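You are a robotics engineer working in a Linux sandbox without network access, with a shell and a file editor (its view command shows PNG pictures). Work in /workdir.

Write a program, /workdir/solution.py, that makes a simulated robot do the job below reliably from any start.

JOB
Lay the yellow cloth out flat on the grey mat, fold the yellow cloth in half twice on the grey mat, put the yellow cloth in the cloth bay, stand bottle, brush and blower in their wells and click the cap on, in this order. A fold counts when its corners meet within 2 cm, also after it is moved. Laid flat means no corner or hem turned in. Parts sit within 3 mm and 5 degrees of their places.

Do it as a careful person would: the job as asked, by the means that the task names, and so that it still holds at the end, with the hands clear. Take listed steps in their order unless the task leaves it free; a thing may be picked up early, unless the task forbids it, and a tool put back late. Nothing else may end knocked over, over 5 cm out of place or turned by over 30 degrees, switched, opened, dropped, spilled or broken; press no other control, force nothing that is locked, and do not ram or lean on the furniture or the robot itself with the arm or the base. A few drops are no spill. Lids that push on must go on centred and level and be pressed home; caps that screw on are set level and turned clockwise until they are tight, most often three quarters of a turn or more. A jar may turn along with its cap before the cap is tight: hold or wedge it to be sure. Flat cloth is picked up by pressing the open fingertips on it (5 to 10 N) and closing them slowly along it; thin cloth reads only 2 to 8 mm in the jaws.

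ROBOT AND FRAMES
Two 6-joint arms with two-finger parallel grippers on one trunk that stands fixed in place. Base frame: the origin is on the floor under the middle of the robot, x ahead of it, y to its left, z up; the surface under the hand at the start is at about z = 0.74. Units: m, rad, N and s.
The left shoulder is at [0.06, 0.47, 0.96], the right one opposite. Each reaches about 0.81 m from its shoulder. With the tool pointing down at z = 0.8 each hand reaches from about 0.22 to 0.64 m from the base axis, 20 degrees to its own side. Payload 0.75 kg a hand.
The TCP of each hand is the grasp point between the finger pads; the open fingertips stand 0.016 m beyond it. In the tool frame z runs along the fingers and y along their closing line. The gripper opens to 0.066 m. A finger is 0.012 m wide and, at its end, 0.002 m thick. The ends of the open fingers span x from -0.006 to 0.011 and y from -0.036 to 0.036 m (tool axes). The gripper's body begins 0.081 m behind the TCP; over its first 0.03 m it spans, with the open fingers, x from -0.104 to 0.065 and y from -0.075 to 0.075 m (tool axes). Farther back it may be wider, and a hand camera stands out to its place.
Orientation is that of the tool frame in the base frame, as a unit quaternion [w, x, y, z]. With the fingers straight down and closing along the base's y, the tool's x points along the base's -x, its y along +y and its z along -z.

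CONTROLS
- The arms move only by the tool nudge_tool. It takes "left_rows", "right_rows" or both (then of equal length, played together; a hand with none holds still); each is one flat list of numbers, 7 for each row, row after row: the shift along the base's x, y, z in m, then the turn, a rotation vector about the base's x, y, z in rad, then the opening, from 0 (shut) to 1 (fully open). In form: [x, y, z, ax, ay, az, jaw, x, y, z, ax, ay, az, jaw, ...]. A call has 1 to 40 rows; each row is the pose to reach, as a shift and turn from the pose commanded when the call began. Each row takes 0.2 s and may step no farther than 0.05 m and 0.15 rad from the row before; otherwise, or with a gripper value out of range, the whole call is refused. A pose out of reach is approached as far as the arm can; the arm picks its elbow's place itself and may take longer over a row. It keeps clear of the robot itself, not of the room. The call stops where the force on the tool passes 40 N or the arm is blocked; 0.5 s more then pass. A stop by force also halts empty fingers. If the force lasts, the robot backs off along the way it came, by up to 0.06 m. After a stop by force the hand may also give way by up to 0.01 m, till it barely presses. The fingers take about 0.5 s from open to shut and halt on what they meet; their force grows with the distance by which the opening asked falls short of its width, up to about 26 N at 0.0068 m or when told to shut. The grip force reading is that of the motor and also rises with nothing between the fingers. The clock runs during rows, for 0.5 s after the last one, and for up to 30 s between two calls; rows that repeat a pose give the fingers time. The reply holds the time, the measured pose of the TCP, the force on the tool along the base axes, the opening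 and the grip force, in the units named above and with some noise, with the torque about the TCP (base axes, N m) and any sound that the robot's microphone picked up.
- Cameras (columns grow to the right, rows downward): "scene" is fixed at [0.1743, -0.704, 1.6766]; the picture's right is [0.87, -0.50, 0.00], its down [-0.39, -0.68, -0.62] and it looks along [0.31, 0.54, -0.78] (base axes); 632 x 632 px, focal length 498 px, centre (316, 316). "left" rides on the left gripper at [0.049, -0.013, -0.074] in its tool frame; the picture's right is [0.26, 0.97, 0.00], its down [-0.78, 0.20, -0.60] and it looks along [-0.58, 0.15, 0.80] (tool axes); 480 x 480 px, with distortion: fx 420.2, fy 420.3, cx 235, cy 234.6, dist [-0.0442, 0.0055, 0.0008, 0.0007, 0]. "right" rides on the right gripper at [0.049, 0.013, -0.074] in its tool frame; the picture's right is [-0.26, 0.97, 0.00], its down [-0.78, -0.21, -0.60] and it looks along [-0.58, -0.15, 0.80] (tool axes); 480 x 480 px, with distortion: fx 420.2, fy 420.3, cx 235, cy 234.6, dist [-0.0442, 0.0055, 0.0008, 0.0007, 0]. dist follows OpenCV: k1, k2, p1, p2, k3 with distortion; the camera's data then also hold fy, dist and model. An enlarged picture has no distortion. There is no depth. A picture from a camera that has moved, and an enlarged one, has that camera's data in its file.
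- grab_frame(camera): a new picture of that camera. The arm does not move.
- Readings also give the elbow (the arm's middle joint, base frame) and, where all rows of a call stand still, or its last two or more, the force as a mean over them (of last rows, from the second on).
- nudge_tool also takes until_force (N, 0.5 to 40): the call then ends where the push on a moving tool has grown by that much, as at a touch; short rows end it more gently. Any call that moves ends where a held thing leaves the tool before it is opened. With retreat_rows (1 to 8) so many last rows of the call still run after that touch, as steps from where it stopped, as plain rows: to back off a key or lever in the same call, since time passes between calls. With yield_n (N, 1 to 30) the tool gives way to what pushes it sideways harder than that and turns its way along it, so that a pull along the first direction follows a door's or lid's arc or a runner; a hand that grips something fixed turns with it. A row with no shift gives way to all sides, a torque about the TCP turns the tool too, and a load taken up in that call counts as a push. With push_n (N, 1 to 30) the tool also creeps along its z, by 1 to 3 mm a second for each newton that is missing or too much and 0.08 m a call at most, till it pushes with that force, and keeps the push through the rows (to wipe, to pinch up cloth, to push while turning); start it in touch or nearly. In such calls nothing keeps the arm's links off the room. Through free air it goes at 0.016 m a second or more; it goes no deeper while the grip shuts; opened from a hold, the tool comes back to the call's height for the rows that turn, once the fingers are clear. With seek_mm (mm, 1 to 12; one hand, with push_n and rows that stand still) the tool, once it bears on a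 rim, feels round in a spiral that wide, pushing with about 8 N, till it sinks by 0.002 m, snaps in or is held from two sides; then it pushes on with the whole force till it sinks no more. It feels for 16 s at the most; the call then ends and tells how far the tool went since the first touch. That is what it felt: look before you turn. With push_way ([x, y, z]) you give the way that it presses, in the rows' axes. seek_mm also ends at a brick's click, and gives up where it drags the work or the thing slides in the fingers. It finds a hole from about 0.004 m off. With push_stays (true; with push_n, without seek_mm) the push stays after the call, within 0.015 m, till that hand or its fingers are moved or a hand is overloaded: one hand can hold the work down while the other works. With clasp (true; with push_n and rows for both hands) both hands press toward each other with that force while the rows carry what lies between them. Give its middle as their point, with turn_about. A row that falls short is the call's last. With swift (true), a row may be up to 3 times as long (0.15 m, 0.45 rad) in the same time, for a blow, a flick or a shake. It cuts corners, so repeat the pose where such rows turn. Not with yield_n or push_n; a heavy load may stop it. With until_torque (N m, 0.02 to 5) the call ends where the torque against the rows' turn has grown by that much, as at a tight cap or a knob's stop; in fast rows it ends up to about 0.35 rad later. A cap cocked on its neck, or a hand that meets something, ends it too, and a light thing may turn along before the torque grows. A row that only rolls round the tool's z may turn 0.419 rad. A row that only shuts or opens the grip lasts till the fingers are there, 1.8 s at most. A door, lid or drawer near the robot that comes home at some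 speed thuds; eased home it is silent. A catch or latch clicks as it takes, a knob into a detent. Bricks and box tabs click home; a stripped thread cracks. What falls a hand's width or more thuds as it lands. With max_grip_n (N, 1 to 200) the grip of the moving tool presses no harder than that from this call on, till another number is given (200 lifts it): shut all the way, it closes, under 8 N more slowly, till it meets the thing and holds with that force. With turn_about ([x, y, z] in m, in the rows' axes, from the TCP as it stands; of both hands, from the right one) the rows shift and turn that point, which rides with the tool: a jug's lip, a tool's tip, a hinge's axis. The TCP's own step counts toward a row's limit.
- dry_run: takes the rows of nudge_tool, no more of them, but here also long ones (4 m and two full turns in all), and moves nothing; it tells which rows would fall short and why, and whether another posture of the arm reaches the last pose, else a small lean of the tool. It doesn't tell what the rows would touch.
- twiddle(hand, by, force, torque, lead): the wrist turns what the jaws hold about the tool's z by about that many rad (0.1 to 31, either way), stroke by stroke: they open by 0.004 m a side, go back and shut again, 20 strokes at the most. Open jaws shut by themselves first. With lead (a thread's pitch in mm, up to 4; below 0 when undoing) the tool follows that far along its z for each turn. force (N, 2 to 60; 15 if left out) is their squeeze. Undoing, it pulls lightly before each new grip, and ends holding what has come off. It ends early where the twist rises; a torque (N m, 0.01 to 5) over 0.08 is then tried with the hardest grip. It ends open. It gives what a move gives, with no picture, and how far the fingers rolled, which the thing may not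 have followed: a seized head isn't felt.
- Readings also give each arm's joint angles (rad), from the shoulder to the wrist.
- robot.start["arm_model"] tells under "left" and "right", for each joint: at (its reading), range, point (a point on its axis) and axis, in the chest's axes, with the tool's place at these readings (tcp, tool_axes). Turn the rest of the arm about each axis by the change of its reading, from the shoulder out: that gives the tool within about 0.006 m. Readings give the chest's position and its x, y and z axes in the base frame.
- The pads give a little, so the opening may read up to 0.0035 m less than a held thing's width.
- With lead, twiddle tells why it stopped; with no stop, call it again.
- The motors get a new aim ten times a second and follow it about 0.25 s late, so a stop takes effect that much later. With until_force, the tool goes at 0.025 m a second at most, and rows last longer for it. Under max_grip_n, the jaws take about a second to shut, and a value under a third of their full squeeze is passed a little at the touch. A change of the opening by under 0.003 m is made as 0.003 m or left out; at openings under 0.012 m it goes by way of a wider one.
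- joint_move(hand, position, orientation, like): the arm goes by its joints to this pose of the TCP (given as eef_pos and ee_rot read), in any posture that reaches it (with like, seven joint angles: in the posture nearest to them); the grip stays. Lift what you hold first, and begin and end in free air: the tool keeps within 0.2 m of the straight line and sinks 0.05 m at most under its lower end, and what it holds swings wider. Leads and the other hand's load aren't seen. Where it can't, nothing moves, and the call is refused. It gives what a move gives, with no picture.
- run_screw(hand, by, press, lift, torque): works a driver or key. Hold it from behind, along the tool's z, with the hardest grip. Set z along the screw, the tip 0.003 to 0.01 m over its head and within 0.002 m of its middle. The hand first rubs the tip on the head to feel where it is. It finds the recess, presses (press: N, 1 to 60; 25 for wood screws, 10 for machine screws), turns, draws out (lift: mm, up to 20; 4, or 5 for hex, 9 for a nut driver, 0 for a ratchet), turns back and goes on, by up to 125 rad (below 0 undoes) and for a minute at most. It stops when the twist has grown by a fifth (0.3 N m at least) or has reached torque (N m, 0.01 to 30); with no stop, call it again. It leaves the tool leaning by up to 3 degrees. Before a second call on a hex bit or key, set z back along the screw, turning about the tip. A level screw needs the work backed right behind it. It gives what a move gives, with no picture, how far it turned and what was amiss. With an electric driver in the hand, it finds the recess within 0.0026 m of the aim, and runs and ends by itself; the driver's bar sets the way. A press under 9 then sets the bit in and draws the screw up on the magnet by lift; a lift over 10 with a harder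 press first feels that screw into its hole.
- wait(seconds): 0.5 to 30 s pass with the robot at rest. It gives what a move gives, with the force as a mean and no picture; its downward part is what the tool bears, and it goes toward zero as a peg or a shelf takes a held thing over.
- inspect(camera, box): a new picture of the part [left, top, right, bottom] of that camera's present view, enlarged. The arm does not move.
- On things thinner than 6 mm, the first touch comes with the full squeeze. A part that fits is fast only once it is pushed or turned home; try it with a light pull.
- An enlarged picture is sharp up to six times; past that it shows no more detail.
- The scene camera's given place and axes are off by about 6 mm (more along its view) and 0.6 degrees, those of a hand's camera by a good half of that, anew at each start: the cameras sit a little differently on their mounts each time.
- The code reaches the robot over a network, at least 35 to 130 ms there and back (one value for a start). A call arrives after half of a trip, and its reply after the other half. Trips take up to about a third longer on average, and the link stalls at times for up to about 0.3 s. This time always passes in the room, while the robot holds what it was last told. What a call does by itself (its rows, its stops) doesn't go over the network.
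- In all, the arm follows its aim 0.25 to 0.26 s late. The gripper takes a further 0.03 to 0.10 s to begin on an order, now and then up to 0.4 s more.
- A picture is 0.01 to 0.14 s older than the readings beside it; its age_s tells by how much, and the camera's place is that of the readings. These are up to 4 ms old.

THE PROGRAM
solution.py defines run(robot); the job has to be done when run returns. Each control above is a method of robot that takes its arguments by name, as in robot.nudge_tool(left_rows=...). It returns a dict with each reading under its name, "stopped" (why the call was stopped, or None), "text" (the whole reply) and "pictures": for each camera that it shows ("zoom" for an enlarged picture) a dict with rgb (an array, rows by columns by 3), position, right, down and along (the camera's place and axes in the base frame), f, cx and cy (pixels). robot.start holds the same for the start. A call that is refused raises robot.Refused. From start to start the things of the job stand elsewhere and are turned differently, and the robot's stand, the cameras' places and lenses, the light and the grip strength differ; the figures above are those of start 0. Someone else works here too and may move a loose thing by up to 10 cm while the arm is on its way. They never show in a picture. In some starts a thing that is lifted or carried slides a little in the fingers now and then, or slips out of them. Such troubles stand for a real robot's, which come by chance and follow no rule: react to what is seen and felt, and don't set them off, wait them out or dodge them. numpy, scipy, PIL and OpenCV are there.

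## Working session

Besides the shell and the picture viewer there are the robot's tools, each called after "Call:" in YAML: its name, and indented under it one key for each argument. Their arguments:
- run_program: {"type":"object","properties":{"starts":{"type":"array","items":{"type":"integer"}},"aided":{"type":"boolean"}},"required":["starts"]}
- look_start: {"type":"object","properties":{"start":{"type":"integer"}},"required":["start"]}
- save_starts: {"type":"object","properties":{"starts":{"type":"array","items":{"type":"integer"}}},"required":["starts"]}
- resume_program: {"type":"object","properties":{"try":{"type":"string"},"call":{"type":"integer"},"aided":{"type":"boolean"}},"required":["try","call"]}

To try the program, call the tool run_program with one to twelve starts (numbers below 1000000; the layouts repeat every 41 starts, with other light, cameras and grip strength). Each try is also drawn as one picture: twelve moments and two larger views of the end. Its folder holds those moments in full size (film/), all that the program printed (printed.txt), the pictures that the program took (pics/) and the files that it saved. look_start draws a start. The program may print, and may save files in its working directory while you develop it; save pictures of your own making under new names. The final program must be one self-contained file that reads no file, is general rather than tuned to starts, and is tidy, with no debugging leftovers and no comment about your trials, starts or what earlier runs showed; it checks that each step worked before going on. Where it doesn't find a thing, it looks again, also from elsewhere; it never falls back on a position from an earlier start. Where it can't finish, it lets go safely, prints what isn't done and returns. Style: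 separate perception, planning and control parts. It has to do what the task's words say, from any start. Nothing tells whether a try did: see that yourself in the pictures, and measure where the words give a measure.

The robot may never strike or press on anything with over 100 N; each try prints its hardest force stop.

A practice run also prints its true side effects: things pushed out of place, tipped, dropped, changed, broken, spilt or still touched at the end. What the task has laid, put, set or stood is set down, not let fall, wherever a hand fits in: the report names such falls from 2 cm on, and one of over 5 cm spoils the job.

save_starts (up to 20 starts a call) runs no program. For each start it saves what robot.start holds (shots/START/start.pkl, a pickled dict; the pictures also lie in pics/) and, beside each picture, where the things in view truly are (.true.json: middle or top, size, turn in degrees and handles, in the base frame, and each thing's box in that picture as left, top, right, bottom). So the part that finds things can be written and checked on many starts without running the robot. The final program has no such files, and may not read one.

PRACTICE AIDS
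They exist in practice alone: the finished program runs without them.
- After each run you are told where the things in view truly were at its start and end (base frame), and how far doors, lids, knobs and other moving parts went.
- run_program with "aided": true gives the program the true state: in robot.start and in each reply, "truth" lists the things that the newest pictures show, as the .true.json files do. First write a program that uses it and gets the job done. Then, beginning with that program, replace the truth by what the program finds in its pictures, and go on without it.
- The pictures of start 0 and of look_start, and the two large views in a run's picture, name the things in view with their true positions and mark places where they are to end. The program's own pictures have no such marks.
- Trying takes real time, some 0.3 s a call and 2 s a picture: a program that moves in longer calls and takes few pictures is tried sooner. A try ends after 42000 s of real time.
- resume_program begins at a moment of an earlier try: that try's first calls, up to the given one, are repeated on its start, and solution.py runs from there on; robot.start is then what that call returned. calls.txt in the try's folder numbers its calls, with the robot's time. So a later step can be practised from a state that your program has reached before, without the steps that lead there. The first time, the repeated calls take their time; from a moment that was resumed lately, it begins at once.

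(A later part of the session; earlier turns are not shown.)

```bash
cd /workdir; cat src/k_plan.py src/m_control.py
```

```text
# ======================================================================================================
# Planning: the room and paths through it
# ======================================================================================================
ARM_GAP = 0.03
LEAST_WRIST_BEND = 0.3  # nearer to straight, the wrist would have to spin
LEVEL = np.zeros(3)
AHEAD, LEFTWARD = heading(0), heading(np.pi / 2)


def box_distance(points, box, top):
    x0, x1, y0, y1 = box
    beyond = np.column_stack([np.maximum(x0 - points[:, 0], points[:, 0] - x1),
                              np.maximum(y0 - points[:, 1], points[:, 1] - y1), points[:, 2] - top])
    return norm(np.maximum(beyond, 0)) + np.minimum(beyond.max(1), 0)


def finger_points(opening):
    """Points on the edges of both fingers, in the tool frame."""
    tip = np.array([[-0.001, 0, 0.0155], [0.010, 0, 0.0155], [0.010, 0.003, 0.0155], [-0.001, 0.003, 0.0155]])
    root = np.array([[-0.022, 0.005, -0.046], [0.022, 0.005, -0.046], [0.022, 0.027, -0.046], [-0.022, 0.027, -0.046]])
    edges = np.linspace(tip, root, 7)
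    points = np.vstack([edges.reshape(-1, 3), (edges[:, 2] + edges[:, 3]) / 2]) + [0, opening / 2, 0]
    return np.vstack([points, points * [1, -1, 1]])


class Room:
    """What the arms must keep clear of: the table, the platform, the case, the leaflet and the loose parts."""

    def __init__(self, calibration):
        self.calibration = calibration
        self.parts = {}
        self.leaflet, self.leaflet_half = calibration.mat @ Pose([MAT_HALF - 0.075, 0, 0], np.eye(3)), 0.36

    def distance(self, points, skip=()):
        """How far points are from all but the table."""
        in_case, (x, y, z) = self.calibration.case.inv()(points), self.leaflet.inv()(points).T
        before = (z - TABLE) * np.sin(LEAFLET_LEAN) - x * np.cos(LEAFLET_LEAN)
        gaps = [np.maximum(before, np.maximum(z - LEAFLET_TOP, np.abs(y) - self.leaflet_half))]
        if "case" not in skip:
            to_wall = BAY_HALF - np.abs(in_case[:, :2]).max(1)
            outside = np.minimum(box_distance(in_case, CASE_BOX, CASE_TOP), box_distance(in_case, BOARD_BOX, BOARD_TOP))
            gaps.append(np.where(to_wall > 0, np.hypot(to_wall, np.maximum(z - CASE_TOP, 0)), outside))
        gaps += [part.distance(points) for name, part in self.parts.items() if name not in skip]
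        return np.min(gaps, 0)

    def clearance(self, hand, q, opening=JAW_SPAN, skip=(), load=None):
        """The arm's least gap to the room; its fingers may touch the table. `load`: balls in the tool frame."""
        arm = self.calibration.arm[hand]
        tool = arm.tool(q)
        centres, radii = (column[FINGER_BALLS:-10] for column in robot_balls(arm, q))
        gaps = [np.minimum(self.distance(centres, skip), centres[:, 2] - TABLE) - radii,
                box_distance(centres, (-1, PLATFORM_FRONT - 0.03, -1, 1), PLATFORM_TOP) - radii,
                self.distance(tool(finger_points(opening)), skip)]
        if load is not None:
            gaps.append(self.distance(tool(load[:, :3]), skip) - load[:, 3])
        return min(gap.min() for gap in gaps)

    def arms_apart(self, joints):
        (a, a_radii), (b, b_radii) = (robot_balls(self.calibration.arm[hand], joints[hand]) for hand in HANDS)
        return (norm(a[:, None] - b[None]) - a_radii[:, None] - b_radii[None]).min()

    def admits(self, hand, pose, opening, margin=0.01, joints=None, **options):
        """The joint readings for a pose that is well within reach and clear, also of the other arm's `joints`."""
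        arm = self.calibration.arm[hand]
        q = arm.joints(pose)
        farther = pose.shifted(0.016 * unit(at_height(pose.p - SHOULDER[hand], 0)))
        if q is None or q[4] < LEAST_WRIST_BEND or arm.joints(farther) is None:
            return None
        if joints is not None and self.arms_apart({**joints, hand: q}) < ARM_GAP:
            return None
        return q if self.clearance(hand, q, opening, **options) >= margin else None


def straight_path(arm, q, poses, counts=None):
    """Joint readings that take the tool from q along straight lines through the poses, or None."""
    path, last = [q], arm.tool(q)
    for k, pose in enumerate(poses):
        count = counts[k] if counts else steps_between(last, pose)
        for t in np.arange(1, count + 1) / count:
            q = arm.joints(last.towards(pose, t), path[-1])
            if q is None or np.abs(q - path[-1]).max() > 0.6:
                return None
            path.append(q)
        last = pose


def steps_between(a, b):
    shift, turn = a.gap(b)
    return int(max(shift / 0.015, turn / 0.06)) + 1


def joint_path(q, goal):
    return np.linspace(q, goal, int(np.abs(goal - q).max() / 0.04) + 2)


def stretch_paths(paths):
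    """Resample the hands' paths to one length."""
    count = max(len(path) for path in paths.values())
    return {hand: resample(path, np.linspace(0, len(path) - 1, count)) for hand, path in paths.items()}


def resample(path, places):
    return np.column_stack([np.interp(places, np.arange(len(path)), column) for column in np.transpose(path)])


def free_paths(room, hand, q, goal, opening, load=None):
    """Paths from q to the goal's joints that keep clear of the room, the shortest first."""
    arm = room.calibration.arm[hand]
    ends = [room.clearance(hand, end, opening, load=load) for end in (q, goal)]
    low = min(arm.tool(end).p[2] for end in (q, goal))
    for height in (0.0, 0.87, 0.93, 1.0, 1.07, 1.14):
        legs = []
        for end in (q, goal):
            pose = arm.tool(end)
            inward = unit(at_height(SHOULDER[hand] - pose.p, 0)) * max(0, height - pose.p[2])
            options = (straight_path(arm, end, [Pose(at_height(pose.p + share * inward, max(pose.p[2], height)), pose.r)])
                       for share in (0, 0.3, 0.7))
            legs.append(next((leg for leg in options if leg is not None), None))
        if legs[0] is None or legs[1] is None:
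            continue
        across = joint_path(legs[0][-1], legs[1][-1])
        tight = [(legs[0], min(ends[0], 0.02) - 0.004), (across, min(*ends, 0.035) - 0.003),
                 (legs[1], min(ends[1], 0.02) - 0.004)]
        if (all(room.clearance(hand, step, opening, load=load) >= margin for leg, margin in tight for step in leg)
                and all(arm.tool(step).p[2] >= max(min(low, 0.9) - 0.01, 0.83) for step in across)):
            yield np.vstack([legs[0], across[1:], legs[1][-2::-1]])


def looking_pose(hand, target, turn, distance):
    """The tool pose with this turn whose camera has the target in the free middle of its picture."""
    mount = CAMERA_MOUNT[hand]
    sight = turn @ mount.r @ unit([-0.03 * SIDE[hand], -0.14, 1])
    return Pose(target - distance * sight - turn @ mount.p, turn)


def plan_view(room, hand, target, distance, joints=None, swing=0.0, tilt=-0.3, roll=0.0, load=None):
    """Joint readings from which the hand's camera sees the target, as nearly as asked as the arm can; or None."""
    options = sorted(((abs(more) + 0.6 * abs(turn) + 5 * nearer, more, turn, nearer) for nearer in (0, 0.06, 0.12)
                      for more in (0, -0.15, 0.15, 0.3, 0.45, 0.6, 0.8, 1.0) for turn in (0, 0.4, -0.4, 0.9, -0.9)))
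    for _, more, turn, nearer in options:
        facing = bearing(target - SHOULDER[hand]) + swing + turn
        pose = looking_pose(hand, target, tool_turn(facing, tilt + more, roll), max(distance - nearer, 0.17))
        q = room.admits(hand, pose, JAW_SPAN, 0.035, joints, load=load)
        if q is not None and pose.p[2] > TABLE + 0.06:
            return q
    return None


def resting_joints(room, hand):
    return room.calibration.arm[hand].joints(Pose([0.36, -0.42 * SIDE[hand], 1.07], tool_turn(0.0)))
# ======================================================================================================
# Control: moving the arms and taking pictures
# ======================================================================================================
class Rig:
    """The robot. It follows paths of joint readings, with each joint's aim led by its sag and friction."""
    ROW_TIME, ROW_SHIFT, ROW_TURN, CALL_ROWS = 0.2, 0.048, 0.145, 40

    def __init__(self, robot):
        self.robot = robot
        self.calibration = self.room = None
        self.slack = {hand: np.zeros(6) for hand in HANDS}  # where each aim lies within its joint's friction, -1 to 1
        self.press = {hand: np.zeros(6) for hand in HANDS}  # how far each aim lies beyond that, against a touch
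        self.load = {hand: None for hand in HANDS}
        self.read(robot.start)
        self.jaw = {hand: float(np.clip(self.opening[hand] / JAW_SPAN, 0, 1)) for hand in HANDS}

    def read(self, reply):
        self.reply = reply
        self.joints = {hand: np.array(reply[hand + "_joint angles"])[[0, 1, 3, 4, 5, 6]]
                       * [SIDE[hand], 1, 1, SIDE[hand], 1, SIDE[hand]] for hand in HANDS}
        self.opening = {hand: reply[hand + "_opening"] for hand in HANDS}
        self.force = {hand: np.array(reply.get(hand + "_mean force", reply[hand + "_wrist_force"])) for hand in HANDS}

    def arm(self, hand):
        return self.calibration.arm[hand] if self.calibration else ArmModel(hand, np.zeros(18))

    def tool(self, hand):
        return self.arm(hand).tool(self.joints[hand])

    def tip(self, hand):
        return self.tool(hand)(TIP)

    def view(self, camera, picture):
        view = View(camera, picture, self.joints, self.opening)
        if self.calibration:
            view.pose = self.calibration.camera_pose(view)
        return view

    def look(self, camera, box=None):
        if box is None:
            reply = self.robot.grab_frame(camera=camera)
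        else:
            reply = self.robot.inspect(camera=camera, box=[int(round(edge)) for edge in box])
        return self.view(camera, next(iter(reply["pictures"].values())))

    def wait(self, seconds):
        self.read(self.robot.wait(seconds=seconds))

    def aim(self, hand, q):
        sag, friction = servo_lead(hand, q)
        return q + sag + 0.9 * friction * self.slack[hand]

    def timed(self, paths, speed):
        """The paths at one point a row, eased in and out."""
        costs = []
        for hand, path in paths.items():
            poses = [forward(hand, q) for q in path]
            gaps = np.array([a.gap(b) for a, b in zip(poses, poses[1:])])
            costs += [gaps[:, 0] / speed, gaps[:, 1] / min(0.65, 8 * speed), np.abs(np.diff(path, axis=0)).max(1) / 0.9]
        clock = np.r_[0, np.cumsum(np.max(costs, 0) / self.ROW_TIME + 1e-6)]
        ramp = 2.5 if speed > 0.06 else 1.0
        for count in range(1, 2000):
            pace = np.minimum(1, np.minimum(np.arange(count) + 1, count - np.arange(count)) / ramp)
            if pace.sum() >= clock[-1]:
                break
        places = np.interp(np.cumsum(pace) / pace.sum() * clock[-1], clock, np.arange(len(clock)))
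        return {hand: resample(path, places) for hand, path in paths.items()}

    def play(self, tracks, jaws=None, **options):
        """Send the hands through joint readings, one a row. `jaws`: an opening for each row, by hand."""
        count = len(next(iter(tracks.values())))
        aims = {}
        for hand, track in tracks.items():
            last = self.joints[hand]
            aims[hand] = [np.r_[self.aim(hand, last) + self.press[hand], self.jaw[hand]]]
            for q, jaw in zip(track, (jaws or {}).get(hand, [self.jaw[hand]] * count)):
                self.slack[hand] = np.clip(self.slack[hand] + (q - last) / 0.0012, -1, 1)
                aims[hand].append(np.r_[self.aim(hand, q), jaw])
                last = q
            self.press[hand] = np.zeros(6)
        places = [0.0]
        for k in range(count):
            gaps = np.array([forward(hand, rows[k]).gap(forward(hand, rows[k + 1])) for hand, rows in aims.items()])
            pieces = int((gaps / [self.ROW_SHIFT, self.ROW_TURN]).max()) + 1
            places += list(k + np.arange(1, pieces + 1) / pieces)
        aims = {hand: resample(rows, places) for hand, rows in aims.items()}
        for first in range(0, len(places) - 1, self.CALL_ROWS):
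            rows = {}
            for hand, part in aims.items():
                origin = forward(hand, part[first])
                rows[hand] = [(pose.p - origin.p, rot_log(pose.r @ origin.r.T), row[6])
                              for row in part[first + 1:first + 1 + self.CALL_ROWS] for pose in [forward(hand, row)]]
            if self.send(rows, **options):
                break
        return self.reply["stopped"]

    def send(self, rows, **options):
        """One call with rows of (shift, turn, opening) by hand. Gives why it was stopped, or None."""
        flat = {hand + "_rows": [float(v) for shift, turn, jaw in part for v in (*shift, *turn, np.clip(jaw, 0, 1))]
                for hand, part in rows.items()}
        self.read(self.robot.nudge_tool(**flat, **options))
        for hand, part in rows.items():
            self.jaw[hand] = float(part[-1][2])
        return self.reply["stopped"]

    def follow(self, paths, speed=0.2, hold=0, jaws=None, **options):
        """Follow paths together; `jaws` are openings taken up on the way."""
        tracks = {hand: np.vstack([track] + [track[-1]] * hold) for hand, track in self.timed(stretch_paths(paths), speed).items()}
        rows = {hand: [jaw] * len(tracks[hand]) for hand, jaw in (jaws or {}).items()}
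        return self.play(tracks, rows, **options)

    def glide(self, poses, speed=0.15, **options):
        """Move along straight lines. `poses`: for each hand a list of the same length."""
        last, counts = {hand: self.tool(hand) for hand in poses}, []
        for stage in zip(*poses.values()):
            counts.append(max(steps_between(last[hand], pose) for hand, pose in zip(poses, stage)))
            last = dict(zip(poses, stage))
        paths = {hand: straight_path(self.arm(hand), self.joints[hand], way, counts) for hand, way in poses.items()}
        if any(path is None for path in paths.values()):
            raise Failed("a pose is out of reach")
        return self.follow(paths, speed, **options)

    def first_in_reach(self, hand, poses):
        """The first of the poses that the hand can glide to, or else its present pose."""
        return next((pose for pose in poses if straight_path(self.arm(hand), self.joints[hand], [pose]) is not None), self.tool(hand))

    def withdraw(self, hands, by=0.055):
        """Draw the hands back along their fingers, and towards their shoulders if reach demands it."""
        poses = {}
        for hand in hands:
            tool = self.tool(hand)
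            inward = unit(at_height(SHOULDER[hand] - tool.p, 0))
            poses[hand] = [self.first_in_reach(hand, (tool.shifted(by * (share * inward - tool.r[:, 2])) for share in np.arange(0, 1.6, 0.2)))]
        self.glide(poses, 0.08)

    def route(self, goals):
        """Stages of paths to the goals: both hands at once if they pass each other, else one after the other."""
        choices = [tee(free_paths(self.room, hand, self.joints[hand], goal, self.opening[hand], self.load[hand]), 1)[0]
                   for hand, goal in goals.items()]
        least = min(0.02, self.room.arms_apart(self.joints) - 0.003, self.room.arms_apart({**self.joints, **goals}) - 0.003)
        for count in (1, None):
            for paths in product(*(islice(copy(choice), count) for choice in choices)):
                paths = dict(zip(goals, paths))
                for groups in ([list(goals)], [[hand] for hand in goals], [[hand] for hand in reversed(goals)]):
                    joints, stages, gap = dict(self.joints), [], np.inf
                    for group in groups:
                        stages.append(stretch_paths({hand: paths[hand] for hand in group}))
                        for step in zip(*stages[-1].values()):
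                            joints.update(zip(group, step))
                            gap = min(gap, self.room.arms_apart(joints))
                    if gap >= least:
                        return stages
        return None

    def travel(self, goals, speed=0.22, jaws=None, **options):
        """Go to joint readings by a free way, if need be by way of the resting poses."""
        if not goals:
            return
        stages = self.route(goals)
        for hand in goals:
            detour = None if stages else self.route({hand: resting_joints(self.room, hand)})
            if detour:
                self.follow(detour[0], speed)
                stages = self.route(goals)
        if not stages:
            raise Failed("the arms have no free way")
        for stage in stages:
            if self.follow(stage, speed, jaws={hand: jaw for hand, jaw in (jaws or {}).items() if hand in stage}, **options):
                raise Failed("an arm was stopped on its way: " + self.reply["stopped"])

    def settle(self, poses, within=0.001, tries=4):
        """Correct the hands' poses in free air until they are there."""
        for _ in range(tries):
            goals = {hand: self.arm(hand).joints(pose, self.joints[hand]) for hand, pose in poses.items()
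                     if np.dot(self.tool(hand).gap(pose), [1, 0.06]) > within}
            goals = {hand: np.array([q, q]) for hand, q in goals.items() if q is not None}
            if not goals:
                break
            self.play(goals)

    def grip(self, jaws, rows=1, **options):
        """Bring the jaws to these openings, evenly over so many rows, with the arms still."""
        return self.send({hand: [(np.zeros(3), np.zeros(3), value) for value in np.linspace(self.jaw[hand], jaw, rows + 1)[1:]]
                          for hand, jaw in jaws.items()}, **options)

    def sight(self, targets, distance, **how):
        """Pictures of a target from each named hand. They also improve the calibration."""
        goals = {}
        for hand, target in targets.items():
            others = {**self.joints, **goals} if goals or len(targets) == 1 else None
            goal = plan_view(self.room, hand, target, distance, others, load=self.load[hand], **how)
            if goal is not None:
                goals[hand] = goal
        self.travel(goals, hold=1, jaws={hand: 1.0 for hand in goals if self.load[hand] is None})
        views = [self.look(hand) for hand in goals]
        for view in views:
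            self.calibration.add(view)
        return views

    def rest(self, *hands):
        self.travel({hand: resting_joints(self.room, hand) for hand in hands})
```

```bash
cd /workdir; cat src/c_calib.py
```

```text
# ======================================================================================================
# Perception: pictures and calibration
# ======================================================================================================
# Colours as (log R/G, log B/G, log G); only differences between them are used, so light and cast drop out.
COLOURS = {"table": (-0.24, 0.19, 0.0), "mat": (-0.055, 0.025, -0.33), "board": (-0.43, -0.17, -0.2),
           "board side": (-0.05, -0.2, -0.6), "case": (-0.2, 0.35, -0.75), "block": (-0.045, 0.045, 0.0),
           "block side": (-0.045, 0.045, -0.45), "well": (-0.07, 0.08, -0.95)}
COLOUR_SPREAD = np.array([0.09, 0.09, 0.42])


def sample(image, pixels, outside=9.0):
    pixels = np.asarray(pixels, np.float32)
    flat = pixels.reshape(-1, 2)
    width = 4096
    padded = np.zeros((-(-max(len(flat), 1) // width) * width, 2), np.float32)
    padded[:len(flat)] = flat
    values = cv2.remap(image, padded.reshape(-1, width, 2), None, cv2.INTER_LINEAR,
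                       borderMode=cv2.BORDER_CONSTANT, borderValue=(outside,) * 4)
    return values.reshape((-1,) + image.shape[2:])[:len(flat)].reshape(pixels.shape[:-1] + image.shape[2:])


def fill(image, polygon, value):
    cv2.fillPoly(image, [np.round(np.clip(polygon, -3000, 3000) * 16).astype(np.int32)], value, shift=4)


class View:
    """A picture with its camera. `pose` is the camera's true pose as far as it is known."""

    def __init__(self, camera, picture, joints, opening):
        self.camera, self.rgb, self.joints, self.opening = camera, picture["rgb"], joints, opening
        axes = np.column_stack([picture["right"], picture["down"], picture["along"]])
        self.read = Pose(picture["position"], Rotation.from_matrix(axes).as_matrix())
        self.pose = self.read
        self.focal = np.array([picture["f"], picture.get("fy", picture["f"])], float)
        self.centre = np.array([picture["cx"], picture["cy"]], float)
        self.dist = np.array(picture.get("dist", np.zeros(5)), float)
        self.size = np.array(self.rgb.shape[1::-1])

    def colours(self, blur=0.7):
        logs = np.log(cv2.GaussianBlur(self.rgb.astype(np.float32), (0, 0), blur) + 4)
        return np.dstack([logs[..., 0] - logs[..., 1], logs[..., 2] - logs[..., 1], logs[..., 1]])

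    def project(self, points, pose=None):
        pose = pose or self.pose
        local = (np.asarray(points) - pose.p) @ pose.r
        xy = np.clip(local[..., :2] / np.maximum(local[..., 2:], 1e-3), -2, 2)
        x, y, k = xy[..., 0], xy[..., 1], self.dist
        r2 = x * x + y * y
        gain = 1 + r2 * (k[0] + r2 * (k[1] + r2 * k[4]))
        return self.centre + self.focal * np.stack([x * gain + 2 * k[2] * x * y + k[3] * (r2 + 2 * x * x),
                                                    y * gain + k[2] * (r2 + 2 * y * y) + 2 * k[3] * x * y], -1)

    def rays(self, pixels):
        pixels = np.asarray(pixels, float)
        matrix = np.array([[self.focal[0], 0, self.centre[0]], [0, self.focal[1], self.centre[1]], [0, 0, 1]])
        xy = cv2.undistortPoints(pixels.reshape(-1, 1, 2), matrix, self.dist).reshape(pixels.shape)
        return unit(at_height(xy, 1.0) @ self.pose.r.T)

    def on_plane(self, pixels, z):
        rays = self.rays(pixels)
        return self.pose.p + rays * ((z - self.pose.p[2]) / np.minimum(rays[..., 2], -1e-3))[..., None]

    def shows(self, points, margin=0):
        pixels = self.project(points)
        ahead = (np.asarray(points) - self.pose.p) @ self.pose.r[:, 2] > 0.03
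        return ahead & np.all((pixels >= margin) & (pixels <= self.size - 1 - margin), -1)

    def edge_normals(self, points, tangents, pose=None):
        pixels = self.project(points, pose)
        along = unit(self.project(points + 1e-3 * unit(tangents), pose) - pixels)
        return pixels, np.column_stack([-along[:, 1], along[:, 0]])

    def sharpen(self, pixels, normals):
        """Move edge pixels along their normals to the middle of the colour step."""
        steps = np.arange(-2.5, 2.6, 0.25)
        image = cv2.GaussianBlur(self.rgb.astype(np.float32), (0, 0), 0.6)
        lines = sample(image, pixels[:, None] + steps[:, None] * normals[:, None])
        change = lines[:, -3:].mean(1) - lines[:, :3].mean(1)
        slope = np.maximum(((lines[:, 2:] - lines[:, :-2]) * change[:, None]).sum(-1), 0) ** 2 + 1e-6
        return pixels + normals * np.clip(slope @ steps[1:-1] / slope.sum(1), -1, 1)[:, None]


def rectangle(box, z):
    x0, x1, y0, y1 = box
    return np.array([[x0, y0, z], [x1, y0, z], [x1, y1, z], [x0, y1, z]])


def circle(x, y, radius, z, n=24):
    angles = np.linspace(0, 2 * np.pi, n, endpoint=False)
    return np.column_stack([x + radius * np.cos(angles), y + radius * np.sin(angles), np.full(n, z)])


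def outline_points(polygon, step):
    """Points along a closed polygon, and its direction at each."""
    points, tangents = [], []
    for a, b in zip(polygon, np.roll(polygon, -1, 0)):
        n = max(1, int(norm(b - a) / step))
        points.append(a + (np.arange(n)[:, None] + 0.5) / n * (b - a))
        tangents.append(np.tile(b - a, (n, 1)))
    return np.vstack(points), np.vstack(tangents)


def fixture_faces(name, eye):
    """The faces of the mat or of the case on its board that are seen from `eye`, back to front."""
    if name == "mat":
        return [(rectangle((-MAT_HALF, MAT_HALF) * 2, TABLE + 0.0005), "mat")]
    faces = []
    for box, foot, top, colour, side in ((BOARD_BOX, TABLE, BOARD_TOP, "board", "board side"),
                                         (CASE_BOX, BOARD_TOP, CASE_TOP, "case", "case")):
        rim = rectangle(box, top)
        for a, b in zip(rim, np.roll(rim, -1, 0)):
            if np.cross(b - a, UP) @ (eye - a) > 0:
                faces.append((np.array([a, b, at_height(b, foot), at_height(a, foot)]), side))
        faces.append((rim, colour))
    block = rectangle(BLOCK_BOX, CASE_TOP)
    if eye[0] < BLOCK_BOX[0]:
        faces.append((np.vstack([block[[0, 3]], at_height(block[[3, 0]], BAY_FLOOR)]), "block side"))
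    faces.append((block, "block"))
    return faces + [(circle(*well, CASE_TOP), "well") for well in WELLS.values()]


def fixture_edges(view, pose, fixtures, gap):
    """The fixtures' edges as a camera at `pose` should see them: points, directions, colour steps, weights, owners."""
    border = 120
    faces = [(frame(polygon), colour, owner) for owner, (name, frame) in enumerate(fixtures.items())
             for polygon, colour in fixture_faces(name, frame.inv()(pose.p))]
    labels = np.zeros(view.size[::-1] + 2 * border, np.uint8)
    for index, (polygon, _, _) in enumerate(faces):
        bent = np.vstack([np.linspace(a, b, 6) for a, b in zip(polygon, np.roll(polygon, -1, 0))])
        fill(labels, view.project(bent, pose) + border, index + 1)
    colours = np.array([COLOURS["table"]] + [COLOURS[colour] for _, colour, _ in faces])
    found = []
    for index, (polygon, colour, owner) in enumerate(faces):
        if colour in ("case", "block side"):
            continue
        points, tangents = outline_points(polygon, 0.006 if colour in ("block", "well") else 0.01)
        pixels, normals = view.edge_normals(points, tangents, pose)
        keep = ((points - pose.p) @ pose.r[:, 2] > 0.05) & np.all((pixels > -110) & (pixels < view.size + 110), 1)
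        sides = [labels[tuple(np.round(pixels[keep] + border + s * gap * normals[keep]).astype(int).T[::-1])]
                 for s in (1, -1)]
        step = colours[sides[0]] - colours[sides[1]]
        seen = (np.maximum(*sides) == index + 1) & np.any(step != 0, 1)
        weight = 0.3 if colour.startswith("board") else 1.0
        found.append((points[keep][seen], tangents[keep][seen], step[seen], np.full(seen.sum(), weight),
                      np.full(seen.sum(), owner)))
    return [np.concatenate(column) for column in zip(*found)]


def step_match(seen, expected):
    return np.exp(-0.5 * (((seen - expected) / COLOUR_SPREAD) ** 2).sum(-1))


def find_steps(colours, pixels, normals, expected, reach):
    """Search along the normals for the expected colour steps. Gives the pixels, and which were found."""
    offsets = np.arange(-reach - 3, reach + 3.1, 0.5)
    lines = sample(colours, pixels[:, None] + offsets[:, None] * normals[:, None])
    expected = expected[:, None]
    weights = expected / COLOUR_SPREAD ** 2
    slope = ((lines[:, 6:-2] - lines[:, 2:-6]) * weights).sum(-1) / (weights * expected).sum(-1)
    fitting = np.where(step_match(lines[:, 8:] - lines[:, :-8], expected) > 0.1, slope, 0)
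    rows, best = np.arange(len(pixels)), fitting[:, 2:-2].argmax(1) + 2
    before, peak, after = slope[rows, best - 2], slope[rows, best], slope[rows, best + 2]
    found = (fitting[rows, best] > 0.3) & (peak >= before) & (peak >= after)
    shift = offsets[4:-4][best] + np.clip((before - after) / (2 * (before - 2 * peak + after) - 1e-9), -1, 1)
    return pixels + shift[:, None] * normals, found


def aim_roughly(view, pose, fixtures, reach, rolls):
    """Turn the camera's pose so that the fixtures' edges fall near those in the picture."""
    colours = view.colours(1.5)
    points, tangents, expected = (column[::2] for column in fixture_edges(view, pose, fixtures, 4)[:3])
    grid = np.arange(-reach, reach + 1, 4)
    shifts = np.stack(np.meshgrid(grid, grid), -1).reshape(-1, 1, 2)
    best_score, best = 0.0, pose
    for roll in rolls:
        rolled = Pose(pose.p, pose.r @ rot_z(roll))
        pixels, normals = view.edge_normals(points, tangents, rolled)
        seen = sample(colours, pixels + shifts + 4 * normals) - sample(colours, pixels + shifts - 4 * normals)
        scores = np.maximum(0, step_match(seen, expected) - 1.5 * step_match(0, expected)).sum(1)
        if scores.max() > best_score:
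            du, dv = shifts[scores.argmax(), 0] / view.focal
            best_score, best = scores.max(), Pose(pose.p, rolled.r @ rot_exp([dv, -du, 0]))
    return best


def nudged(pose, by):
    return Pose(pose.p + by[:3], pose.r @ rot_exp(by[3:6]))


def numeric_jacobian(function, size, step=1e-5):
    value = function(np.zeros(size))
    return value, np.column_stack([(function(step * e) - value) / step for e in np.eye(size)])


class Calibration:
    """Both arms' errors, the scene camera's error and the places of mat and case, fitted to all pictures."""
    SLOTS = {"left": slice(0, 18), "right": slice(18, 36), "scene": slice(36, 42)}
    FIXTURES = slice(42, 48)
    PRIOR = np.concatenate([ArmModel.PRIOR, ArmModel.PRIOR, [0.007] * 3, [0.008] * 3, [0.03, 0.03, 0.1] * 2])
    UNSTEADINESS = np.array([3e-4] * 3 + [7e-4] * 3)  # of a single picture's pose, beyond the model

    def __init__(self, mat, case):
        """mat and case: rough (x, y, yaw)."""
        self.rough = np.concatenate([mat, case])
        self.sightings, self.finger_sightings = [], []
        self.covariance = np.diag(self.PRIOR ** 2)
        self.adopt(np.zeros(48))

    def adopt(self, errors):
        self.errors = errors
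        self.arm = {hand: ArmModel(hand, errors[self.SLOTS[hand]]) for hand in HANDS}
        self.fixtures = self.frames(errors[self.FIXTURES])
        self.mat, self.case = self.fixtures["mat"], self.fixtures["case"]

    def frames(self, errors):
        places = (self.rough + errors).reshape(2, 3)
        return {name: Pose([x, y, 0], rot_z(yaw)) for name, (x, y, yaw) in zip(("mat", "case"), places)}

    def camera_pose(self, view):
        if view.camera == "scene":
            return nudged(view.read, self.errors[self.SLOTS["scene"]])
        arm = self.arm[view.camera]
        return arm.true_tool(view.joints[view.camera], view.read @ CAMERA_MOUNT[view.camera].inv()) @ arm.mount

    def pose_jacobian(self, view, pose):
        """How the camera's pose and the fixtures' places follow from the errors."""
        jacobian = np.zeros((12, 48))
        jacobian[6:, self.FIXTURES] = np.eye(6)
        own = jacobian[:6, self.SLOTS[view.camera]]
        if view.camera == "scene":
            own[:] = np.eye(6)
            return jacobian
        arm = self.arm[view.camera]
        axes, points, tool = arm_frames(view.camera, view.joints[view.camera] + arm.zeros)
        axes, points = np.vstack([np.eye(3), axes]), np.vstack([points[[0, 0, 0]], points])
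        own[:3, :3], own[:3, 12:15], own[3:, 15:18] = np.eye(3), tool.r, np.eye(3)
        own[:3, 3:12], own[3:, 3:12] = np.cross(axes, pose.p - points).T, (axes @ pose.r).T
        return jacobian

    def edge_residuals(self, view, pose, places, edges):
        """Pixel residuals of found edges, and their Jacobian for the camera's pose and the fixtures' places."""
        local, owners, pixels, normals, weights = edges

        def residuals(by):
            mat, case = self.frames(places + by[6:]).values()
            points = np.where(owners[:, None] == 0, mat(local), case(local))
            return weights * ((view.project(points, nudged(pose, by)) - pixels) * normals).sum(1)
        return numeric_jacobian(residuals, 12)

    def register(self, view):
        """Fit the fixtures to a picture. Gives the fitted pose and places with their information, or None."""
        start = self.camera_pose(view)
        jacobian = self.pose_jacobian(view, start)
        spread = jacobian @ self.covariance @ jacobian.T + np.diag(np.r_[3 * self.UNSTEADINESS, [1e-4] * 6] ** 2)
        relative = np.sqrt(np.diag(spread))
        pose, places, colours = start, self.errors[self.FIXTURES].copy(), view.colours()
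        rough = relative[3:6].max() > 0.007
        if rough:
            rolls = np.radians([-6, -4, -2, 0, 2, 4, 6] if relative[5] > 0.015 else [0])
            pose = aim_roughly(view, pose, self.fixtures, 72 if relative[3:6].max() > 0.015 else 32, rolls)
        stiffness = np.linalg.inv(spread)
        for reach in (14, 10, 6, 3, 2) if rough else (8, 4, 2):
            fixtures = self.frames(places)
            points, tangents, expected, weights, owners = fixture_edges(view, pose, fixtures, 2.5)
            pixels, normals = view.edge_normals(points, tangents, pose)
            pixels, found = find_steps(colours, pixels, normals, expected, reach)
            if found.sum() < 30:
                return None
            if reach <= 3:
                pixels = view.sharpen(pixels, normals)
            local = np.where(owners[:, None] == 0, fixtures["mat"].inv()(points), fixtures["case"].inv()(points))
            edges = [column[found] for column in (local, owners, pixels, normals, weights)]
            scale = max(0.5, reach / 5)
            for _ in range(3):
                residuals, slopes = self.edge_residuals(view, pose, places, edges)
                trust = 1 / (scale ** 2 + residuals ** 2)
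                information = slopes.T @ (trust[:, None] * slopes)
                drift = np.r_[pose.p - start.p, rot_log(start.r.T @ pose.r), places - self.errors[self.FIXTURES]]
                step = -np.linalg.solve(information + stiffness, slopes.T @ (trust * residuals) + stiffness @ drift)
                pose, places = nudged(pose, step), places + step[6:]
        if np.median(np.abs(residuals)) > 0.4 or drift @ stiffness @ drift > 60:
            return None
        slack = np.diag(np.r_[self.UNSTEADINESS, [0] * 6] ** 2)
        return pose, places, np.linalg.solve(np.eye(12) + information @ slack, information)

    def add(self, view):
        """Learn from a picture of the fixtures, and give it its best pose."""
        fit = self.register(view)
        if fit is not None:
            self.sightings.append((view, *fit))
            self.solve()
        view.pose = self.camera_pose(view)
        return fit is not None

    def add_fingers(self, view):
        """Learn where a hand's camera sits from the outline of its open fingers."""
        points, tangents = [], []
        for side in (1, -1):
            for a, b, n in ((0, 1, 24), (1, 2, 8), (3, 4, 20)):
                points.append(np.linspace(FINGER[a], FINGER[b], n + 4)[2:-2] * [1, side, 1])
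                tangents.append(np.tile((FINGER[a] - FINGER[b]) * [1, side, 1] * side, (n, 1)))
        points, tangents = np.vstack(points), np.vstack(tangents)
        grey = cv2.GaussianBlur(view.rgb.astype(np.float32).mean(2), (0, 0), 0.8)
        prior, mount = ArmModel.PRIOR[12:], CAMERA_MOUNT[view.camera]
        errors = self.errors[self.SLOTS[view.camera]][12:].copy()
        for reach in (34, 24, 12, 6, 3):
            pixels, normals = view.edge_normals(points, tangents, nudged(mount, errors))
            offsets = np.arange(-reach - 2, reach + 2.1, 0.5)
            lines = sample(grey, pixels[:, None] + offsets[:, None] * normals[:, None], np.nan)
            rise = np.nan_to_num(lines[:, 4:] - lines[:, :-4])
            best = (rise / (np.nan_to_num(lines[:, :-4], nan=255) + 10) ** 2).argmax(1)
            found = rise[np.arange(len(best)), best] > 8
            pixels = pixels + normals * offsets[2:-2][best][:, None]
            for _ in range(2):
                pixels = view.sharpen(pixels, normals)
            scale = max(0.5, reach / 6)
            for _ in range(4):
                residuals, slopes = numeric_jacobian(
                    lambda by: ((view.project(points, nudged(mount, errors + by)) - pixels) * normals).sum(1), 6)
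                trust = found / (scale ** 2 + residuals ** 2) / 8
                information = slopes.T @ (trust[:, None] * slopes)
                errors -= np.linalg.solve(information + np.diag(prior ** -2.0),
                                          slopes.T @ (trust * residuals) + errors / prior ** 2)
        if (found & (np.abs(residuals) < 0.7)).sum() >= 50:
            self.finger_sightings.append((view.camera, errors, information))
            self.solve()

    def solve(self):
        for _ in range(3):
            normal, gradient = np.diag(self.PRIOR ** -2.0), self.errors / self.PRIOR ** 2
            for view, fitted, places, information in self.sightings:
                pose = self.camera_pose(view)
                jacobian = self.pose_jacobian(view, pose)
                miss = np.r_[pose.p - fitted.p, rot_log(fitted.r.T @ pose.r), self.errors[self.FIXTURES] - places]
                trust = 1.0 if view is self.sightings[-1][0] else 1 / (1 + miss @ information @ miss / 30)
                normal = normal + trust * jacobian.T @ information @ jacobian
                gradient = gradient + trust * jacobian.T @ information @ miss
            for hand, errors, information in self.finger_sightings:
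                slot = slice(self.SLOTS[hand].start + 12, self.SLOTS[hand].stop)
                normal[slot, slot] += information
                gradient[slot] += information @ (self.errors[slot] - errors)
            self.covariance = np.linalg.inv(normal)
            self.adopt(self.errors - self.covariance @ gradient)
        for view, *_ in self.sightings:
            view.pose = self.camera_pose(view)

    def doubt(self, hand, point):
        """The standard error of the hand's place near a point, relative to the case."""
        q = self.arm[hand].joints(Pose(point, tool_turn(bearing(point - SHOULDER[hand]), 0.3)))
        if q is None:
            return np.inf
        axes, points, _ = arm_frames(hand, q)
        axes, points = np.vstack([np.eye(3), axes]), np.vstack([points[[0, 0, 0]], points])
        jacobian = np.zeros((3, 48))
        jacobian[:, self.SLOTS[hand]][:, :12] = np.hstack([np.eye(3), np.cross(axes, point - points).T])
        jacobian[:, 45:48] = -np.column_stack([np.eye(3)[:, :2], np.cross(UP, point - self.case.p)])
        return np.sqrt(np.trace(jacobian @ self.covariance @ jacobian.T))


def robot_mask(view, arms):
    """Pixels that the robot itself may cover."""
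    mask = np.zeros(view.size[::-1], np.uint8)
    for hand in HANDS:
        if hand == view.camera:
            tool = view.pose @ arms[hand].mount.inv()
            inward = np.array([0, (JAW_SPAN - view.opening[hand]) / 2 + 0.001, 0])
            hull = np.vstack([FINGER + [0, 0, 0.002], [[0.035, 0.036, -0.05], [0.035, 0.08, -0.06],
                                                       [-0.03, 0.037, -0.06], [-0.03, 0.08, -0.06]]]) - inward
            for side in (1, -1):
                points = hull * [1, side, 1]
                pairs = np.linspace(points[:, None], points[None], 8).reshape(-1, 3)
                pairs = tool(pairs)[(tool(pairs) - view.pose.p) @ view.pose.r[:, 2] > 0.01]
                fill(mask, cv2.convexHull(view.project(pairs).astype(np.float32))[:, 0], 1)
            mask = cv2.dilate(mask, np.ones((5, 5), np.uint8))
            continue
        for centre, radius in zip(*robot_balls(arms[hand], view.joints[hand])):
            depth = (centre - view.pose.p) @ view.pose.r[:, 2]
            if depth > 0.05:
                pixel = tuple(int(v) for v in np.clip(view.project(centre), -5000, 5000))
                cv2.circle(mask, pixel, int(1.1 * radius * view.focal[0] / depth) + 2, 1, -1)
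    return mask > 0


# Balls (x, y, z, radius) that cover a gripper, in its tool frame.
GRIPPER_BALLS = np.array(
    [[0.004, y, 0.006, 0.011] for y in (-0.034, -0.017, 0, 0.017, 0.034)]
    + [[0.002, y, -0.015, 0.016] for y in (-0.038, 0, 0.038)] + [[0, y, -0.045, 0.024] for y in (-0.044, 0, 0.044)]
    + [[0, y, -0.088, 0.032] for y in (-0.05, 0, 0.05)] + [[0.047, y, -0.09, 0.02] for y in (-0.013, 0.013)]
    + [[-0.045, 0, -0.11, 0.028], [-0.078, -0.012, -0.108, 0.028], [-0.078, 0.012, -0.108, 0.028],
       [0, 0, -0.13, 0.042], [0, 0, -0.165, 0.04]])
FINGER_BALLS = 11  # so many of them, the first, cover the fingers


def robot_balls(arm, q):
    """Centres and radii of balls that cover an arm; the gripper's come first."""
    _, points, tool = arm_frames(arm.hand, q + arm.zeros)
    shoulder, elbow, wrist = points[0], points[2], points[3]
    centres = np.vstack([tool(GRIPPER_BALLS[:, :3]), np.linspace(wrist, elbow, 8), np.linspace(elbow, shoulder, 8),
                         shoulder - np.outer([0.06, 0.12], UP)])
    return arm.base(centres), np.r_[GRIPPER_BALLS[:, 3], [0.045] * 8, [0.05] * 8, 0.08, 0.11]


def table_colour(colours):
    """The commonest bluish colour among samples from the table's plane."""
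    bluish = colours[(colours[:, 1] - colours[:, 0] > 0.15) & (colours[:, 1] > -0.05) & (colours[:, 2] < 8)]
    bluish = bluish[::max(1, len(bluish) // 1500)]
    if len(bluish) < 20:
        return None
    bluish = bluish[bluish[:, 2] > np.percentile(bluish[:, 2], 90) - 0.55]
    near = norm(bluish[:, None, :2] - bluish[None, :, :2]) < 0.05
    return np.median(bluish[near[near.sum(1).argmax()]], 0)


def find_fixtures(views, arms):
    """Rough (x, y, yaw) of the mat and the case from pictures, by matching top views; None if either is not seen."""
    cell, corner, shape = 0.01, np.array([-0.1, -1.1]), (120, 190)
    ground = at_height(corner + cell * np.stack(np.indices(shape), -1), BOARD_TOP)
    names = ("table", "mat", "board", "case")
    votes = np.zeros(shape + (len(names),), np.float32)
    seen = np.zeros(shape, np.float32)
    for view in views:
        pixels = view.project(ground)
        clear = view.shows(ground) & (sample(robot_mask(view, arms).astype(np.float32), pixels) < 0.5)
        clear &= ground[..., 0] > PLATFORM_FRONT
        colours = sample(view.colours(1.2), pixels)
        table = table_colour(colours[clear])
        if table is None:
            continue
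        for k, name in enumerate(names):
            miss = (colours - table - np.subtract(COLOURS[name], COLOURS["table"])) / [0.08, 0.08, 0.35]
            votes[..., k] += clear * np.exp(-0.5 * (miss ** 2).sum(-1))
        seen += clear
    votes /= np.maximum(seen, 1)[..., None]
    local = at_height(cell * (np.stack(np.indices((59, 59)), -1) - 29), 0.0)
    places = []
    for name, yaws in (("mat", np.arange(-45, 45, 3)), ("case", np.arange(-180, 180, 4))):
        best = (0.0, None)
        for yaw in np.radians(yaws):
            x, y = (local @ rot_z(yaw))[..., :2].transpose(2, 0, 1)

            def inside(box, grow=0.0):
                return (x > box[0] - grow) & (x < box[1] + grow) & (y > box[2] - grow) & (y < box[3] + grow)
            pattern = np.zeros(local.shape[:2] + (len(names),), np.float32)
            if name == "mat":
                box = (-MAT_HALF, MAT_HALF) * 2
                pattern[inside(box, 0.03)], pattern[inside(box)] = (1, -1, 0, 0), (-1, 1, -1, -1)
            else:
                pattern[inside(BOARD_BOX, 0.02)], pattern[inside(BOARD_BOX)] = (0.3, 0, -1, 0), (-1, -1, 2, -1)
                pattern[inside(CASE_BOX)], pattern[inside(BLOCK_BOX)] = (-0.5, -0.5, -2, 2), (-0.5, 1, -1, -1)
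            scores = cv2.matchTemplate(votes, pattern, cv2.TM_CCORR) / np.maximum(pattern, 0).sum()
            if scores.max() > best[0]:
                index = np.array(np.unravel_index(scores.argmax(), scores.shape))
                best = (scores.max(), np.r_[corner + cell * (index + 29), yaw])
        if best[0] < 0.1:
            return None
        places.append(best[1])
    return places
```

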